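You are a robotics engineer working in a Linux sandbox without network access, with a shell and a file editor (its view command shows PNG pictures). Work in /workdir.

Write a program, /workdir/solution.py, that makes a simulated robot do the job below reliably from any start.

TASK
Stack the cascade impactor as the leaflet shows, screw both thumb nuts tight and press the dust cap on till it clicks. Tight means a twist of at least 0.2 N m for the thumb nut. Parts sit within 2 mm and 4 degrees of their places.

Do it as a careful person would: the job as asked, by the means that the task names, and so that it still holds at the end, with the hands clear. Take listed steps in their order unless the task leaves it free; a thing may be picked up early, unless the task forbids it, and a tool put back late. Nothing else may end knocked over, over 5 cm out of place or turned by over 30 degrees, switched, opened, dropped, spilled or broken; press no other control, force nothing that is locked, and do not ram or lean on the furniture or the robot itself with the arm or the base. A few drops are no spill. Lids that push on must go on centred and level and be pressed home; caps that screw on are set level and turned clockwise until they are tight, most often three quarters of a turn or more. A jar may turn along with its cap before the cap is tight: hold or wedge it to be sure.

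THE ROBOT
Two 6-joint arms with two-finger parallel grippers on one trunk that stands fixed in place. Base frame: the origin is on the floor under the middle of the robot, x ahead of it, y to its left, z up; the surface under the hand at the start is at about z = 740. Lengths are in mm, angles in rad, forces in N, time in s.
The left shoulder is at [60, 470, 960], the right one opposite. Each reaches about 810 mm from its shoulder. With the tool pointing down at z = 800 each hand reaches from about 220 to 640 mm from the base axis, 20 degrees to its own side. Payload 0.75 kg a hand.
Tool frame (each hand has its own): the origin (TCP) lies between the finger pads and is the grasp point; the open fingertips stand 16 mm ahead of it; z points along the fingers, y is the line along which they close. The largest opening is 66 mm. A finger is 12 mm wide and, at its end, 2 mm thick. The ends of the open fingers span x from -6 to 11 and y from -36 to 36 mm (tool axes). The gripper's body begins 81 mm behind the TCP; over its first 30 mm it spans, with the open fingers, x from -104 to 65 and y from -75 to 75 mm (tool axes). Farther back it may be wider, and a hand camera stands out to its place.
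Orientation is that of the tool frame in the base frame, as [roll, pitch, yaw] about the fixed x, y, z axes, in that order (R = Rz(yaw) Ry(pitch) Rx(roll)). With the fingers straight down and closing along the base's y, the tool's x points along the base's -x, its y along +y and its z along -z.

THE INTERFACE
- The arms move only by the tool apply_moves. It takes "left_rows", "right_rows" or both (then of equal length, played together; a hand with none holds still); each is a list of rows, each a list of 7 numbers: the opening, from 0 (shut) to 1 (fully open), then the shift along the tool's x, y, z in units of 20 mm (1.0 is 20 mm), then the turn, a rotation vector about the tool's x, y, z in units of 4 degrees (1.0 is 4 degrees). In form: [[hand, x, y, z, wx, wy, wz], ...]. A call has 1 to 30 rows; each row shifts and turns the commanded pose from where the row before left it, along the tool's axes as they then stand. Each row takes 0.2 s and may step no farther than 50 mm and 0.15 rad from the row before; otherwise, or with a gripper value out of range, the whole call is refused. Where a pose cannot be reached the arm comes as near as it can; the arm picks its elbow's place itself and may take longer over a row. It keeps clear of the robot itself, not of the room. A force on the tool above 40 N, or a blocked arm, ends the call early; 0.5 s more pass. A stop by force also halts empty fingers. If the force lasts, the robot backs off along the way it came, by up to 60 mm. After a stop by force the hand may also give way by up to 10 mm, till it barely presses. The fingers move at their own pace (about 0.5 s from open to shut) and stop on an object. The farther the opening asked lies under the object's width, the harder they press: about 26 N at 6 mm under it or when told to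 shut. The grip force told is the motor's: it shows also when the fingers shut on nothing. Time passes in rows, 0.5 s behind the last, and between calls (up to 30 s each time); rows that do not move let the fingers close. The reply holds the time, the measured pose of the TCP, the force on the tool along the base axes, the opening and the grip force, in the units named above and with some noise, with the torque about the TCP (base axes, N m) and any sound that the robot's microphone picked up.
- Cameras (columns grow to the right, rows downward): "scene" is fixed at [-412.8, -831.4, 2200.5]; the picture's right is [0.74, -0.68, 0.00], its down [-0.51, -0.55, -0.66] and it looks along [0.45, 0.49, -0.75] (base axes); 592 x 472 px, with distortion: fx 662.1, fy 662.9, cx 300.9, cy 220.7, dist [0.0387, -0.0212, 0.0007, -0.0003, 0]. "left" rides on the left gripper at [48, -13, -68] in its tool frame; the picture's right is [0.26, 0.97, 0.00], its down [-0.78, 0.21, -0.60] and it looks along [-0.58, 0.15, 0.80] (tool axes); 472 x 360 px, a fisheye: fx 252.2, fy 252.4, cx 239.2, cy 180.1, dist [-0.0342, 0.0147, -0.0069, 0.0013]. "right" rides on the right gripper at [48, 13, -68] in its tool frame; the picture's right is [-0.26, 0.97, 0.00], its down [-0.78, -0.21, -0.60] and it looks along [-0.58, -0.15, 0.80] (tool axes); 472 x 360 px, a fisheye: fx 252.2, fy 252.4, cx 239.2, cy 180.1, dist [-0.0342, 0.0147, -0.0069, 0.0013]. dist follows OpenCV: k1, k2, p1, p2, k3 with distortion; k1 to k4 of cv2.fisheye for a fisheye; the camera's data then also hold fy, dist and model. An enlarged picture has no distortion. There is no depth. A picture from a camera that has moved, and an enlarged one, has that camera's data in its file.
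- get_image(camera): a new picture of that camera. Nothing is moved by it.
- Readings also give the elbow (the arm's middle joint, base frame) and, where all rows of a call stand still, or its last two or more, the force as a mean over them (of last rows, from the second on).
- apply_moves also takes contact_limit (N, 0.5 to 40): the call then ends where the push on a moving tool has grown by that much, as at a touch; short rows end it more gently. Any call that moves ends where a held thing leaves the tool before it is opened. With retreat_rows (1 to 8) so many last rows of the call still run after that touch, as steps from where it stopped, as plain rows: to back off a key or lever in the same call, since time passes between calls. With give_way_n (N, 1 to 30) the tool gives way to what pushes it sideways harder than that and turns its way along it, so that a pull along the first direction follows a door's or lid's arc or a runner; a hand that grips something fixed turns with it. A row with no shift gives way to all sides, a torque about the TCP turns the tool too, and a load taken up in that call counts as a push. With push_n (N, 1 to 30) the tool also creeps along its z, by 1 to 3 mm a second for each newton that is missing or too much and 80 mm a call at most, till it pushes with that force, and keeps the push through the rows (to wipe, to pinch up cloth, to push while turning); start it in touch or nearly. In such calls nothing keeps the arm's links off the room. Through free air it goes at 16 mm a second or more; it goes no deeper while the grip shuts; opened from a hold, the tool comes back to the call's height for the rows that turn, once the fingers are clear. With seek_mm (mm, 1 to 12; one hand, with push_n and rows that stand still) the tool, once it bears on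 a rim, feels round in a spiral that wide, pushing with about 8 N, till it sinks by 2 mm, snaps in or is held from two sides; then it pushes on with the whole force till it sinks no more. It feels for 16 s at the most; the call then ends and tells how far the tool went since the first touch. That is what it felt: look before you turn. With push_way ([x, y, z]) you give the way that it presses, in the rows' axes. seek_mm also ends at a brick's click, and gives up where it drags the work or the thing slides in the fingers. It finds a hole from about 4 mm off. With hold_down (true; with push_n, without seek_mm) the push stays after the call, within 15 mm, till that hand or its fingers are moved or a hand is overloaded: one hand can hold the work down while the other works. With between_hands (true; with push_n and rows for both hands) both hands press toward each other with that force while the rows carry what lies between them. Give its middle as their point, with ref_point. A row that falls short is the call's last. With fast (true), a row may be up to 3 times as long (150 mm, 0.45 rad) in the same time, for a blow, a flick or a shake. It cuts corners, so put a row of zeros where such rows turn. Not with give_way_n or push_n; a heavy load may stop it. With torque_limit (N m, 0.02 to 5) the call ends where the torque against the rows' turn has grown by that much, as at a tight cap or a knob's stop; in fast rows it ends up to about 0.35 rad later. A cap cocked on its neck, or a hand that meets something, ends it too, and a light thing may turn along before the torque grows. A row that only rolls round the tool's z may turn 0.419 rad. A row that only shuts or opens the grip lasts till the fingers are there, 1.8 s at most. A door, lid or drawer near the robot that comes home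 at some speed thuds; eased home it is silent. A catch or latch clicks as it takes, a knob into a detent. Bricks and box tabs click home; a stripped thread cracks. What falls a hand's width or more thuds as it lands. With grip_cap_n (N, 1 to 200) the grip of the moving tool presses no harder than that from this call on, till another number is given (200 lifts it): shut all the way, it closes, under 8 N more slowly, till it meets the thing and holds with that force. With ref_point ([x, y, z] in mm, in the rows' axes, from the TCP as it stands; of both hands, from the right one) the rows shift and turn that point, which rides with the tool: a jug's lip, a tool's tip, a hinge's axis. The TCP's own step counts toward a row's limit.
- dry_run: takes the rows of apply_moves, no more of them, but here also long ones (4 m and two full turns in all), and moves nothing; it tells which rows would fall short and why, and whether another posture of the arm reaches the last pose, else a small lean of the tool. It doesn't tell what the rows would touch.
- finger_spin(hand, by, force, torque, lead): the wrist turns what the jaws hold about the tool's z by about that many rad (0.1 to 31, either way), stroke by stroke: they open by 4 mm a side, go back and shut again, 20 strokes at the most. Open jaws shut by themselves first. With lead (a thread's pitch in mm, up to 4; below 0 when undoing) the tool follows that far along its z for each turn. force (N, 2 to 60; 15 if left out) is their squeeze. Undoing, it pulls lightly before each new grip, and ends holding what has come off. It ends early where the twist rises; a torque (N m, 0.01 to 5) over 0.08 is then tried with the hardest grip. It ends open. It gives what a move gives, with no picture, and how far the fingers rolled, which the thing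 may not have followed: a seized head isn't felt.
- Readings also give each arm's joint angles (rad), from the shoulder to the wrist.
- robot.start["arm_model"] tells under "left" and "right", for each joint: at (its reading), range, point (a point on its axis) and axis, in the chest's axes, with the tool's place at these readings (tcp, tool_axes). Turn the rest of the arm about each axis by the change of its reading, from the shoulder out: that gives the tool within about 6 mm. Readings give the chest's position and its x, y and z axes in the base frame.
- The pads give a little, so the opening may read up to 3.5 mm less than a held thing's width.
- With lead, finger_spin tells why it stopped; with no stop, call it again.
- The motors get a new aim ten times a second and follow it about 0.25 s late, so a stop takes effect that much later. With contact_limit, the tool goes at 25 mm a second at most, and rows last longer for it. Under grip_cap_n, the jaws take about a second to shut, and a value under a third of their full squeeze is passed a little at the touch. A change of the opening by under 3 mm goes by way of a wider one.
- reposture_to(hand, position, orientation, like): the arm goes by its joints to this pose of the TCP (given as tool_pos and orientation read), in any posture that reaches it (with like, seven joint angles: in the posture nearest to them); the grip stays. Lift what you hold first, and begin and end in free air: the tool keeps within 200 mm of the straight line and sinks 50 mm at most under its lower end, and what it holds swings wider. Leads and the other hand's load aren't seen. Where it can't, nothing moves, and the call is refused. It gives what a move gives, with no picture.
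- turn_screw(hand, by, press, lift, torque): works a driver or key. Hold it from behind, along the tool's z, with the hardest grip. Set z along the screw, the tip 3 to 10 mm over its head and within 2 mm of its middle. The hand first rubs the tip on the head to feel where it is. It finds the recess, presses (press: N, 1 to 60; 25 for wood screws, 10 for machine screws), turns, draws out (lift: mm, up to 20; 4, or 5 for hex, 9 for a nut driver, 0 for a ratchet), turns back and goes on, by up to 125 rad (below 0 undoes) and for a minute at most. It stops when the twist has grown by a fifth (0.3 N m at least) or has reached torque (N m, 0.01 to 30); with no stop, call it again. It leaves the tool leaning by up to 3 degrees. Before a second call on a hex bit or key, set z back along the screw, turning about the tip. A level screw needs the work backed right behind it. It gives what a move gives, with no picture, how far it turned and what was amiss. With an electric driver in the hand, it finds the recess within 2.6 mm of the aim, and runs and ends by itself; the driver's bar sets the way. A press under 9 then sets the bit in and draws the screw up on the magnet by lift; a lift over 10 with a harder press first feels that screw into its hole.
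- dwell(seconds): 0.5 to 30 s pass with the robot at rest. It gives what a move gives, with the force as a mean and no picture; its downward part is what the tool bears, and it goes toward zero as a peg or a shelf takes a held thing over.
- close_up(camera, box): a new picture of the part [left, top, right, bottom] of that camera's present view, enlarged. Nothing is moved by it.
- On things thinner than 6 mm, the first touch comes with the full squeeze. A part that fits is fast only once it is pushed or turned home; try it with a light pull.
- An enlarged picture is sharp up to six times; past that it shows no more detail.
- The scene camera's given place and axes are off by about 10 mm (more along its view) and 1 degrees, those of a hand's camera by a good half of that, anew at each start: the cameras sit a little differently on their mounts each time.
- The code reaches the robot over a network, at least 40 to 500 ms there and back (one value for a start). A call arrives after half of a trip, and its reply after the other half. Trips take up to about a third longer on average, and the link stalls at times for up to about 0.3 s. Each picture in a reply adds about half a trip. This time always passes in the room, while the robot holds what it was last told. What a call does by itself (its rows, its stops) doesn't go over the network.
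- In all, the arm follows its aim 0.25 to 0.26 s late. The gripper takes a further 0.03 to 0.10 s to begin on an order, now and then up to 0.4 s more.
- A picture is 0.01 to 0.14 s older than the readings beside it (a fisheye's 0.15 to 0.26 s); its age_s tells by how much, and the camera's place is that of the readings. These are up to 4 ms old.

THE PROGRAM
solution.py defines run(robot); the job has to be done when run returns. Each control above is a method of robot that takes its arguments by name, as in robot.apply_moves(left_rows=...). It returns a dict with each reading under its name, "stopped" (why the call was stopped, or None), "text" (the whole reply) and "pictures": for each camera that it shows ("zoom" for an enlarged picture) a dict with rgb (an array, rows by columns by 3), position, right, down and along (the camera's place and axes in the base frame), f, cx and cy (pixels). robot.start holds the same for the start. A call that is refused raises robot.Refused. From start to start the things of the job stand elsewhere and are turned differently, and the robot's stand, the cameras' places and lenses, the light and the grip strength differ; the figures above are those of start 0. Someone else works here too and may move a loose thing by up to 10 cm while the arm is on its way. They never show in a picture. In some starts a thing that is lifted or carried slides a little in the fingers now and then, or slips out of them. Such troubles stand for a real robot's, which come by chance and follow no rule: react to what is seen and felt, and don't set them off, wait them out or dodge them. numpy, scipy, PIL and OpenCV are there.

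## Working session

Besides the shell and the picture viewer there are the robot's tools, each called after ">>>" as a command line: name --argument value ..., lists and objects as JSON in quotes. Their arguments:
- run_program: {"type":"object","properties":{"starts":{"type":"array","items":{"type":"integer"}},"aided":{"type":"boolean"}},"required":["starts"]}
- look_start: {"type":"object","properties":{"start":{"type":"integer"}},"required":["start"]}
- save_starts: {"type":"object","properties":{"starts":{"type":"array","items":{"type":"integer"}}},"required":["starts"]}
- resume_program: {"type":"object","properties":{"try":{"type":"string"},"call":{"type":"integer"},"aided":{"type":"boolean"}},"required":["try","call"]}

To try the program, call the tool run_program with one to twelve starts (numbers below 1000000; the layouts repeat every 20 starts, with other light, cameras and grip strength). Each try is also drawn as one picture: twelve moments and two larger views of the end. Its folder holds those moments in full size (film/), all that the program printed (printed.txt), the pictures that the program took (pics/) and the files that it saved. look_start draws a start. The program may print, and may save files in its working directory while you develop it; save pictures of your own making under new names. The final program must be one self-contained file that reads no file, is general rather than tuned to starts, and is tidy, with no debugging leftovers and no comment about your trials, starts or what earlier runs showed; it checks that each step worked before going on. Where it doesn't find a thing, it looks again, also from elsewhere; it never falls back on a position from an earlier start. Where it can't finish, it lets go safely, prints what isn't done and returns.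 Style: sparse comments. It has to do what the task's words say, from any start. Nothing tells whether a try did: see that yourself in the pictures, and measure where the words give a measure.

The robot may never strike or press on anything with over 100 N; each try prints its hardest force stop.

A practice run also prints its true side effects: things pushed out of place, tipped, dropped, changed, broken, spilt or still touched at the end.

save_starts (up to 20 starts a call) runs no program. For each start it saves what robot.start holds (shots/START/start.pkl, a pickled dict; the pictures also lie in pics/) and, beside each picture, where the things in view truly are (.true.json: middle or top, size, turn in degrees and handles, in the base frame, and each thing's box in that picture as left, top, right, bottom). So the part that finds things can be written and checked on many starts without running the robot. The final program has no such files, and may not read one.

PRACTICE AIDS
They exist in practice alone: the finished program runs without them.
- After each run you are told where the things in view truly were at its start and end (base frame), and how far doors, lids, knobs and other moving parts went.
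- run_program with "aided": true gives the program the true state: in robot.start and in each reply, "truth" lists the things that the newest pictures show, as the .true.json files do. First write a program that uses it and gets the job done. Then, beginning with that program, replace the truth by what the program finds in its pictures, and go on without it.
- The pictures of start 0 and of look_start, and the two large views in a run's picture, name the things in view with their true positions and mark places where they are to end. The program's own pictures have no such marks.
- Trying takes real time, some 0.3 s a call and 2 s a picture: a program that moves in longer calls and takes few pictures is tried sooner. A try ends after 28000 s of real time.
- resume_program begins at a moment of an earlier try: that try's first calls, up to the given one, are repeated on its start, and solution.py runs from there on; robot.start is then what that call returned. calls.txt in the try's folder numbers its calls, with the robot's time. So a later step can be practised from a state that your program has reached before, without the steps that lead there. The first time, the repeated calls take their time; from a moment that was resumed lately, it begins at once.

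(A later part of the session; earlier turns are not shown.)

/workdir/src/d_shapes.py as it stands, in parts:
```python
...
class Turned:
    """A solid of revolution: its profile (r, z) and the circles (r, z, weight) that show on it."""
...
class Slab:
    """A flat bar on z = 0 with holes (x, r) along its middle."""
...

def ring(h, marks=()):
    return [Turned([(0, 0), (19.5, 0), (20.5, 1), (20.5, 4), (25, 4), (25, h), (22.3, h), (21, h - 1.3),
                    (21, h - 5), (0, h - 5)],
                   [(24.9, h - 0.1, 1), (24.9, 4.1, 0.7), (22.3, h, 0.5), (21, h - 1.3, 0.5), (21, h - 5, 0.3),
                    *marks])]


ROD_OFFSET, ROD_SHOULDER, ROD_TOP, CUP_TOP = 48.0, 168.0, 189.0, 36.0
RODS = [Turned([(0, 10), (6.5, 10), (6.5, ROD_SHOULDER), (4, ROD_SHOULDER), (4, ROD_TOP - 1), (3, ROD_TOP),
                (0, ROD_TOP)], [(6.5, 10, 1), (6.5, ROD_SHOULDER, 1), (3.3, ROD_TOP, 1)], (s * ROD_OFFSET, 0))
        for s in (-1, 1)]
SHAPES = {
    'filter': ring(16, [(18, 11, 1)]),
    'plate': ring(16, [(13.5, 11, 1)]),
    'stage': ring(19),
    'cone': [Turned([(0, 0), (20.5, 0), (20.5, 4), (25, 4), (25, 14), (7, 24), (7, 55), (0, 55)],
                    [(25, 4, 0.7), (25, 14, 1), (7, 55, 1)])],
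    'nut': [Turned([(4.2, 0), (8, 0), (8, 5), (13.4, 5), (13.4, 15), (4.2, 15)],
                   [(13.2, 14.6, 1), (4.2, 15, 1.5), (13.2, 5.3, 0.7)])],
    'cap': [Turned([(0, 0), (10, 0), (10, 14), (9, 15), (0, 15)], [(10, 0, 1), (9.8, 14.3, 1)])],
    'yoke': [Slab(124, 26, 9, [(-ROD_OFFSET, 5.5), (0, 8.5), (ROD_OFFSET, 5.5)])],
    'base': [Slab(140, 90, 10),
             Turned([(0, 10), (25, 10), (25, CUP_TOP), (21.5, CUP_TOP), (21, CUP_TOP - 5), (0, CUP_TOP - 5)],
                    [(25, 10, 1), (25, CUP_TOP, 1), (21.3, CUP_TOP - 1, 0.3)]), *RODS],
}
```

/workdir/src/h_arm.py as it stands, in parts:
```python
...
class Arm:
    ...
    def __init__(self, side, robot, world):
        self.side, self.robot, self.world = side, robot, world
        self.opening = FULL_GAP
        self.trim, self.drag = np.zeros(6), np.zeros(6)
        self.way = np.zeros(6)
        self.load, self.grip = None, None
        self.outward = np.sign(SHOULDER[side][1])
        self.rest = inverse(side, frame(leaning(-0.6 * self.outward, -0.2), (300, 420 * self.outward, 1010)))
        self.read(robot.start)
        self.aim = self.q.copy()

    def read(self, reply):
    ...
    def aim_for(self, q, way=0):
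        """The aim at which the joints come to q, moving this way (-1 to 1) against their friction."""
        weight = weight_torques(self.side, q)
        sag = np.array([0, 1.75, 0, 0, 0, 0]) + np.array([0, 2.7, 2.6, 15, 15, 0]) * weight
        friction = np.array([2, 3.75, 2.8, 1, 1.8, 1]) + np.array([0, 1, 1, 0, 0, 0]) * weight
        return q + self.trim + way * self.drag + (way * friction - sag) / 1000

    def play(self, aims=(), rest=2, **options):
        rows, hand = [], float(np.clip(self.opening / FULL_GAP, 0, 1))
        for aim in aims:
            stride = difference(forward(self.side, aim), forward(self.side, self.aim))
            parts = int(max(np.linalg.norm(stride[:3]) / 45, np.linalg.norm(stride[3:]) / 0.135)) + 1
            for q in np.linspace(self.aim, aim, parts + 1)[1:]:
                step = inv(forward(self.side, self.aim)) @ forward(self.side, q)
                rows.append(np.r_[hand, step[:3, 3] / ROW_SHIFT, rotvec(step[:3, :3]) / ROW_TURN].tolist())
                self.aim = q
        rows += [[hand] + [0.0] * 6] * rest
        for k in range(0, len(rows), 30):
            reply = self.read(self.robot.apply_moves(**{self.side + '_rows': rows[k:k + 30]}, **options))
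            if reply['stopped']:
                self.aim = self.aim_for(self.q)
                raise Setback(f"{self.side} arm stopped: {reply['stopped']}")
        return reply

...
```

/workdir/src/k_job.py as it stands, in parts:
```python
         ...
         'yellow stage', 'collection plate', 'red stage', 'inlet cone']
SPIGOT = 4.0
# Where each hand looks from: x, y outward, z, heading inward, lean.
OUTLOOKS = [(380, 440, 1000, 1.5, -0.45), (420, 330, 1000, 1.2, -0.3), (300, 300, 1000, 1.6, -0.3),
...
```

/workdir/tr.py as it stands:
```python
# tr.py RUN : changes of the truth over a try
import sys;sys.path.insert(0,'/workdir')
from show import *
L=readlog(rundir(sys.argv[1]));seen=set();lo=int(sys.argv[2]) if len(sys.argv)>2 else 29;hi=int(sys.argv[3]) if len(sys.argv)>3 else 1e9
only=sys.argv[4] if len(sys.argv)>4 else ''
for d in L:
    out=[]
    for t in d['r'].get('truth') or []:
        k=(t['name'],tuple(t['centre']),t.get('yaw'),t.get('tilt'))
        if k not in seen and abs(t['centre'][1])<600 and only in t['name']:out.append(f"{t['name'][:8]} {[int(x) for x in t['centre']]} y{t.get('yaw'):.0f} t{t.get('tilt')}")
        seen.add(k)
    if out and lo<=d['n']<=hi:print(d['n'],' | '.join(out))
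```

```bash
cd /workdir && head -30 tmp/truth.txt; ls runs/009_start33 runs/009_start33/film; cat runs/009_start33/out.txt | head -60; cat runs/009_start33/printed.txt | tail -20
```

```text
== start 0 16 [268.7, 107.2, 1078.8] [362.1, -207.7, 1030.3] [0.1, -0.0, 960.0] [-412.8 -831.4 2200.5]
    collection plate [270.0, 242.0, 748.0] [50.0, 50.0, 16.0] -176.0 0 [740.0, 756.0] {}
    collection plate [302.0, 73.0, 748.0] [50.0, 50.0, 16.0] 170.0 0 [740.0, 756.0] {}
    collection plate [363.0, -236.0, 748.0] [50.0, 50.0, 16.0] 32.0 0 [740.0, 756.0] {}
    collection plate [438.0, 184.0, 748.0] [50.0, 50.0, 16.0] -95.0 0 [740.0, 756.0] {}
    dust cap [454.0, -216.0, 748.0] [20.0, 20.0, 15.0] 80.0 0 [740.0, 755.0] {}
    filter holder [566.0, -339.0, 748.0] [50.0, 50.0, 16.0] -139.0 0 [740.0, 756.0] {}
    impactor base [441.0, 63.0, 834.0] [140.0, 90.0, 189.0] -88.0 0 [740.0, 929.0] {}
    inlet cone [402.0, 333.0, 767.0] [50.0, 50.0, 55.0] -3.0 0 [740.0, 795.0] {}
    jet stage [296.0, -61.0, 749.0] [50.0, 50.0, 19.0] -5.0 0 [740.0, 759.0] {}
    jet stage [339.0, 203.0, 749.0] [50.0, 50.0, 19.0] -87.0 0 [740.0, 759.0] {}
    jet stage [376.0, -347.0, 749.0] [50.0, 50.0, 19.0] 7.0 0 [740.0, 759.0] {}
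    jet stage [497.0, 300.0, 749.0] [50.0, 50.0, 19.0] -19.0 0 [740.0, 759.0] {}
    leaflet [575.0, -32.0, 888.0] [420.0, 115.0, 296.0] -89.0 0 [740.0, 1036.0] {}
    thumb nut [264.0, -233.0, 747.0] [27.0, 27.0, 15.0] 155.0 0 [740.0, 755.0] {}
    thumb nut [490.0, -417.0, 747.0] [27.0, 27.0, 15.0] 107.0 0 [740.0, 755.0] {}
    yoke bar [410.0, -119.0, 744.0] [124.0, 26.0, 9.0] -37.0 0 [740.0, 749.0] {}
== start 1 16 [339.2, 95.5, 970.6] [349.3, -290.9, 1031.3] [-0.0, -0.1, 959.9] [  91.9 -124.4 1790.8]
    collection plate [264.0, 7.0, 748.0] [50.0, 50.0, 16.0] 65.0 0 [740.0, 756.0] {}
    collection plate [267.0, 216.0, 748.0] [50.0, 50.0, 16.0] 90.0 0 [740.0, 756.0] {}
    collection plate [400.0, 29.0, 748.0] [50.0, 50.0, 16.0] 110.0 0 [740.0, 756.0] {}
    collection plate [432.0, -286.0, 748.0] [50.0, 50.0, 16.0] 88.0 0 [740.0, 756.0] {}
    dust cap [467.0, -345.0, 748.0] [20.0, 20.0, 15.0] -145.0 0 [740.0, 755.0] {}
    filter holder [250.0, -470.0, 748.0] [50.0, 50.0, 16.0] 11.0 0 [740.0, 756.0] {}
    impactor base [396.0, -98.0, 834.0] [140.0, 90.0, 189.0] -11.0 0 [740.0, 929.0] {}
    inlet cone [405.0, 124.0, 767.0] [50.0, 50.0, 55.0] -95.0 0 [740.0, 795.0] {}
    jet stage [413.0, -213.0, 749.0] [50.0, 50.0, 19.0] 15.0 0 [740.0, 759.0] {}
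    jet stage [443.0, 203.0, 749.0] [50.0, 50.0, 19.0] -60.0 0 [740.0, 759.0] {}
    jet stage [480.0, 32.0, 749.0] [50.0, 50.0, 19.0] 177.0 0 [740.0, 759.0] {}
    jet stage [538.0, -387.0, 749.0] [50.0, 50.0, 19.0] -119.0 0 [740.0, 759.0] {}
runs/009_start33:
calls.txt
film
film.png
log.pkl
looks.pkl
out.txt
pics
printed.txt
solution.py
state_0_28.pkl
state_1_55.pkl
state_2_84.pkl

runs/009_start33/film:
00_0s.png
01_13s.png
02_29s.png
03_43s.png
04_55s.png
05_78s.png
06_102s.png
07_113s.png
08_134s.png
09_156s.png
10_177s.png
11_194s.png
28 == filter holder right 0.9 5.0 [120.    0.1  50. ]
30 look right [] 6 [ 0.6 -3.8 -6.  -1.7 -0.   6.2]
32 look right [] 6 [-0.2  0.  -0.6 -0.4  4.8 -0.2]
35 at grip [-0.6 -0.1 -0.5 -2.1  0.4 -2.9]
36 look right [] 5 [ 0.2  0.2 -0.   2.1 -0.4  0.4]
38 load 0.65 0.92 [-0.2 -3.6 -1.2 -0.1  1.4  0.1] 48.1
38 look right [] 4 [ 0.2 -0.3  0.2  1.   0.6  0.9]
40 load 0.65 0.92 [ 0.   0.   0.1 -0.1  0.   0.1] 48.1
40 look right [] 1 [ 0.2 -0.3 -0.2 -0.7 -0.8 -0. ]
44 load 0.68 0.93 [ 0.1  0.5  0.2  0.3 -0.1 -0.3] 48.1
44 look right [] 6 [-1.8  2.3  0.4 -1.  -3.8  6.9]
46 load 0.66 0.93 [ 0.4 -0.2 -0.6 -0.2  0.1  0.2] 48.1
46 look right ['base'] 2 [-0.2 -0.  -0.6 -1.2  0.6  1. ]
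49 load 0.6 0.93 [-0.2 -0.3  0.3 -0.2  1.   0.2] 48.1
49 look right ['base'] 2 [-0.  -0.1 -0.2 -0.8 -0.   0.1]
49 above [ 0.7 -0.2  6.1  3.6 17.8  8. ] [ 0.6  1.1 -1. ]
51 load 0.62 0.93 [-0.   0.   0.  -0.  -0.   0.1] 48.1
51 look right ['base'] 2 [ 0.1 -0.1  0.1 -0.  -0.   0.2]
51 down [  0.8   0.5   6.1   7.6 -10.1  -3.5] [-1.6 -0.3  3.3]
53 look right ['base'] 2 [-0.1 -0.1 -0.1 -0.3  0.2 -0.1]
55 look right ['base'] 5 [ 0.1  0.1  0.8  1.4 -0.4 -1.2]
55 == collection plate right 0.8 5.0 [-180.     0.1   50. ]
58 look right [] 5 [ 1.2 -1.2 -0.8  4.5 -0.9  1. ]
60 look right [] 3 [ 0.2  0.4 -0.5 -2.2 -1.1 -0.3]
61 at grip [ 0.4 -0.3  0.3  3.5  1.8  1.4]
62 look right [] 2 [ 0.1  0.1 -0.1  0.5 -0.6  0.1]
64 load 0.67 0.93 [-0.4 -3.2 -0.3  0.2  0.5 -0.2] 48.4
64 look right [] 2 [ 0.1  0.  -0.1 -1.  -0.6 -0. ]
66 load 0.7 0.93 [-0.1 -0.1  0.1  0.1 -0.  -0.1] 48.4
66 look right [] 2 [-0.3 -0.   0.5  1.2  0.8  0.7]
70 load 0.44 0.95 [-3.2 -0.  -0.2 -0.3  0.6  0.4] 48.5
70 look right ['base'] 5 [-0.8 -0.2  0.8  1.2 -1.6  0.1]
72 load 0.38 0.92 [ 2.6  0.2  0.1 -0.2  0.6  0.2] 48.5
72 look right ['base'] 2 [-0.   0.  -0.5 -1.7  0.8  0.8]
78 load 0.41 0.92 [ 0.9 -0.   0.2  0.8  1.  -1. ] 48.5
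78 look right ['base'] 2 [-0.   0.1 -0.1 -0.1  0.1  0. ]
78 above [ -0.2   0.8   7.  -15.5  12.9   4.3] [ 0.7 -0.7  0.7]
80 load 0.58 0.93 [ 1.1 -0.3  1.1  0.1  0.7 -0.2] 48.5
80 look right ['base'] 2 [-0.  -0.1 -0.  -0.6  0.3 -0.1]
80 down [ 1.1  0.9  2.8  5.7  3.2 -4.4] [-1.3 -0.9  2.9]
82 look right ['base'] 2 [ 0.1  0.  -0.1 -0.3  0.2 -0.1]
84 look right [] 6 [-0.4 -1.  -0.4  2.9 -0.3  1. ]
84 == blue stage left 0.9 5.1 [-120.     0.1   50. ]
  File "solution.py", line 8, in run
    job.stack(name);save(job,k+1)
    ~~~~~~~~~^^^^^^
  File "/workdir/src/k_job.py", line 63, in stack
    hand.pick(thing, take)
    ~~~~~~~~~^^^^^^^^^^^^^
  File "/workdir/src/j_hand.py", line 93, in pick
    self.travel(hover(goal(), 1.3))
    ~~~~~~~~~~~^^^^^^^^^^^^^^^^^^^^
  File "/workdir/src/j_hand.py", line 55, in travel
    self.arm.follow(self.route(goal), 18.0 if self.arm.load else 28.0)
    ~~~~~~~~~~~~~~~^^^^^^^^^^^^^^^^^^^^^^^^^^^^^^^^^^^^^^^^^^^^^^^^^^^
  File "/workdir/src/h_arm.py", line 83, in follow
    self.play([self.aim_for(q) for q in np.stack([np.interp(run, marks, joint) for joint in route.T], 1)])
    ~~~~~~~~~^^^^^^^^^^^^^^^^^^^^^^^^^^^^^^^^^^^^^^^^^^^^^^^^^^^^^^^^^^^^^^^^^^^^^^^^^^^^^^^^^^^^^^^^^^^^^
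  File "/workdir/src/h_arm.py", line 67, in play
    raise Setback(f"{self.side} arm stopped: {reply['stopped']}")
h_arm.Setback: left arm stopped: stopped in row 29 (left hand): the force on the tool passed its limit at 40 N (the readings are from after the stop); the commanded pose is now the measured one
```

View /workdir/start0/pics/000_scene.png

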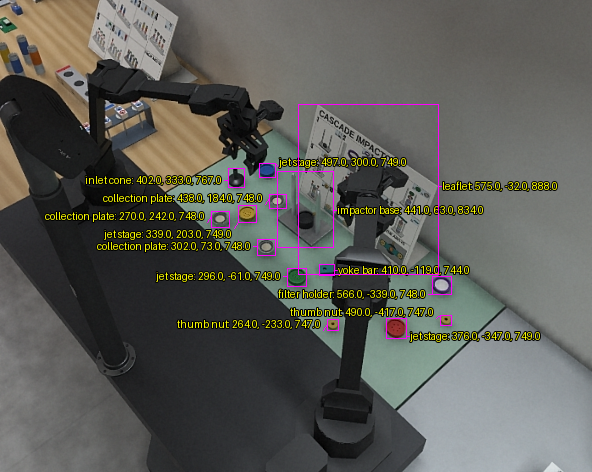

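```bash
cd /workdir && python - <<'E'
import re
s=open('src/d_shapes.py').read()
i=s.index('def ring(')
s=s[:i]+'''def ring(h, marks=()):
    return [Turned([(0, 0), (19.5, 0), (20.5, 1), (20.5, SPIGOT), (24.5, SPIGOT), (25, SPIGOT + 0.5), (25, h - 0.5),
                    (24.5, h), (22.2, h), (21, h - 1.2), (21, h - 5.5), (0, h - 5.5)],
                   [(24.9, h - 0.4, 1), (24.9, SPIGOT + 0.4, 0.7), (22.2, h, 0.5), (21, h - 1.2, 0.5),
                    (21, h - 5.5, 0.3), *[(r, h - 5.5, 1) for r in marks]])]


SPIGOT, CUP_TOP = 5.0, 40.0
ROD_OFFSET, ROD_SHOULDER, ROD_TOP = 48.0, 169.0, 189.0
RODS = [Turned([(0, 14), (6.5, 14), (6.5, ROD_SHOULDER), (3.9, ROD_SHOULDER), (3.9, ROD_TOP - 1), (3, ROD_TOP),
                (0, ROD_TOP)], [(6.5, 14, 1), (6.5, ROD_SHOULDER, 1), (3.3, ROD_TOP, 1)], (s * ROD_OFFSET, 0))
        for s in (-1, 1)]
SHAPES = {
    'filter': ring(16, [18]),
    'plate': ring(16, [13.5]),
    'stage': ring(19),
    'cone': [Turned([(0, 0), (19.5, 0), (20.5, 1), (20.5, SPIGOT), (25, SPIGOT), (25, 14.2), (7, 24), (7, 54), (6, 55),
                     (0, 55)], [(25, SPIGOT, 0.7), (25, 14.2, 1), (6.7, 54.3, 1)])],
    'nut': [Turned([(4.3, 0), (7.9, 0), (7.9, 5.8), (13.4, 5.8), (13.4, 14.2), (12.6, 15), (4.3, 15)],
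                   [(13.2, 14.5, 1), (4.3, 15, 1.5), (13.4, 6.1, 0.7)])],
    'cap': [Turned([(0, 0), (10, 0), (10, 13.8), (8.8, 15), (0, 15)], [(10, 0, 1), (9.7, 14.2, 1)])],
    'yoke': [Slab(124, 26, 9, [(-ROD_OFFSET, 5.5), (0, 8.7), (ROD_OFFSET, 5.5)])],
    'base': [Slab(139.8, 89.8, 13.6),
             Turned([(0, 13), (25, 13), (25, CUP_TOP - 0.5), (24.5, CUP_TOP), (22.2, CUP_TOP), (21, CUP_TOP - 1.2),
                     (21, CUP_TOP - 5.5), (0, CUP_TOP - 5.5)],
                    [(25, 14, 1), (24.9, CUP_TOP - 0.4, 1), (21.3, CUP_TOP - 1, 0.3)]), *RODS],
}
'''
open('src/d_shapes.py','w').write(s)
s=open('src/k_job.py').read()
s=s.replace("SPIGOT = 4.0\n","")
open('src/k_job.py','w').write(s)
s=open('src/h_arm.py').read()
s=s.replace("self.aim = self.aim_for(self.q)\n                raise","self.aim = self.q\n                raise")
open('src/h_arm.py','w').write(s)
E
cat dev.py; cat tmp/sv.py; python tr.py 009 | head -30
```

```text
import sys,json,pickle,glob,os
sys.path.insert(0,'/workdir/src')
import numpy as np, cv2
from PIL import Image
np.set_printoptions(precision=2,suppress=True,linewidth=200)
def loadpic(f):
    d=json.load(open(f[:-4]+'.json'));d['rgb']=np.array(Image.open(f).convert('RGB'));return d
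TR=pickle.load(open('/workdir/tmp/truth.pkl','rb'))
def grid(ims,cols,out):
    h=max(i.shape[0] for i in ims);w=max(i.shape[1] for i in ims)
    M=np.zeros((h*((len(ims)+cols-1)//cols),w*cols,3),np.uint8)
    for k,i in enumerate(ims):
        if i.ndim==2:i=np.dstack([i]*3)
        M[k//cols*h:k//cols*h+i.shape[0],k%cols*w:k%cols*w+i.shape[1]]=i
    Image.fromarray(M).save(out)
def overlay(v,items,scale=2,gain=1.0):
    im=cv2.resize(np.clip(v.rgb*float(gain),0,255).astype(np.uint8),None,fx=scale,fy=scale,interpolation=cv2.INTER_CUBIC)
    for solids,T in items:
        E=v.model_edges(solids,T)[0];uv,n=v.trace(E,T);ok=v.shows(uv)
        for p,o in zip(uv,ok):
            x,y=np.round((p+.5)*scale-.5).astype(int)
            if 0<=x<im.shape[1]-1 and 0<=y<im.shape[0]-1: im[y:y+2,x:x+2]=(255,0,255) if o else (0,160,255)
    return im
KIND={'impactor base':'base','filter holder':'filter','collection plate':'plate','jet stage':'stage','inlet cone':'cone','yoke bar':'yoke','thumb nut':'nut','dust cap':'cap'}
def plot(series,w=300,h=220,title=''):
    im=np.full((h,w,3),255,np.uint8)
    X=np.concatenate([s[0] for s in series]);Y=np.concatenate([s[1] for s in series])
    x0,x1,y0,y1=X.min(),X.max()+1e-9,Y.min(),Y.max()+1e-9
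    for (x,y),c in zip(series,((200,0,0),(0,0,220),(0,150,0),(0,0,0),(200,120,0),(150,0,150))):
        for a,b in zip(x,y): cv2.circle(im,(int(10+(a-x0)/(x1-x0)*(w-20)),int(h-20-(b-y0)/(y1-y0)*(h-40))),3,c,-1)
    cv2.putText(im,f'{title} y {y0:.1f}..{y1:.1f}',(3,12),0,.42,(0,0,0));cv2.putText(im,f'x {x0:.2f}..{x1:.2f}',(3,h-4),0,.42,(0,0,0));im[-1]=0;im[:,-1]=0
    return im
import sys,time;sys.path.insert(0,'/workdir')
from dev import *
from h_arm import *
from harness import *
def truth(L):
    out={}
    for d in L:
        for t in d['r'].get('truth') or []: out[(t['name'],tuple(t['centre']))]=t
    return list(out.values())
def load(s):
    d=glob.glob(f'runs/006_start{s}')[0];L=readlog(d);W=World();V=[]
    for side in SHOULDER:
        v=EdgeView(L[0]['r']['pictures'][side]);v.side=side
        if not W.find_mount(v,L[0]['r'][side+'_finger_gap']):print('no mount',side)
    for side,q,gap,n in pickle.load(open(d+'/views.pkl','rb')):
        v=EdgeView(L[n]['r']['pictures'][side]);v.side,v.q=side,q;W.mask_fingers(v,gap);V.append(v)
    return W,V,truth(L)
def errors(W,T):
    out=[];A=[];B=[];N=[]
    for t in W.things:
        nm='jet stage' if 'stage' in t.name else 'impactor base' if t.name=='base' else t.name
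        if not t.known:out.append('MISS:'+t.name);continue
        if not t.loose:continue
        A.append(W.x[t.slot][:2]);B.append(min((u['centre'][:2] for u in T if u['name']==nm),key=lambda c:np.linalg.norm(A[-1]-c)));N.append(t.name)
    a=np.array(A)@[1,1j];b=np.array(B)@[1,1j];z=((b-b.mean())*np.conj(a-a.mean())).sum()/(abs(a-a.mean())**2).sum()
    r=abs((a-a.mean())*z/abs(z)+b.mean()-b)
    out+=[f'{e:.1f}' if e<4 else f'{n}:{e:.0f}' for e,n in zip(r,N)]
    return ' '.join(out)+f' shift {abs(a.mean()-b.mean()):.0f} rot {np.angle(z)*1000:.0f} scale {abs(z):.3f}'
if __name__=='__main__':
  for s in map(int,sys.argv[1:]):
    W,V,T=load(s);t0=time.time();cnt=[]
    W.survey(V)
    l=[u for u in T if u['name']=='leaflet'][0]
    print(s,errors(W,T),round(time.time()-t0,1),'leaflet',(W.leaflet[:2,3]-l['centre'][:2]+[57.5,0]).round(),round(np.degrees(np.arcsin(W.leaflet[1,0]))-l['yaw']-90))
    if len(sys.argv)==2:grid([overlay(v,[(t.solids,W.pose(t)) for t in W.things if t.known],1) for v in V],3,'tmp/a.png')
37 filter h [450, -221, 748] y14 t0
39 filter h [449, -221, 783] y14 t0
41 filter h [378, -174, 874] y-44 t66
42 filter h [340, 25, 812] y-105 t2
43 filter h [346, 24, 803] y-105 t2
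45 filter h [409, 21, 790] y-105 t1
47 filter h [409, 20, 786] y-105 t1
48 filter h [410, 21, 786] y-105 t1
50 filter h [411, 21, 786] y-106 t3
52 impactor [412, 22, 834] y-91 t0 | filter h [411, 23, 783] y-106 t0
63 collecti [336, -269, 748] y35 t1
65 collecti [336, -269, 784] y35 t1
67 collecti [315, -267, 836] y-35 t69
68 collecti [352, 19, 813] y-144 t16
71 filter h [412, 23, 783] y-107 t0 | collecti [405, 28, 803] y-143 t12
73 collecti [410, 24, 802] y-144 t11
74 collecti [412, 23, 798] y-144 t9
76 collecti [411, 22, 798] y-145 t9
77 filter h [412, 22, 783] y-107 t0 | collecti [411, 21, 797] y-145 t8
79 collecti [411, 22, 795] y-145 t3
81 filter h [412, 21, 783] y-106 t0 | collecti [411, 21, 794] y-145 t0
```

```bash
cd /workdir && export OMP_NUM_THREADS=1 && python show.py 009 30 32 36 44 49 51 -r -c 3 -s 1.2
```

```text
(no output)
```

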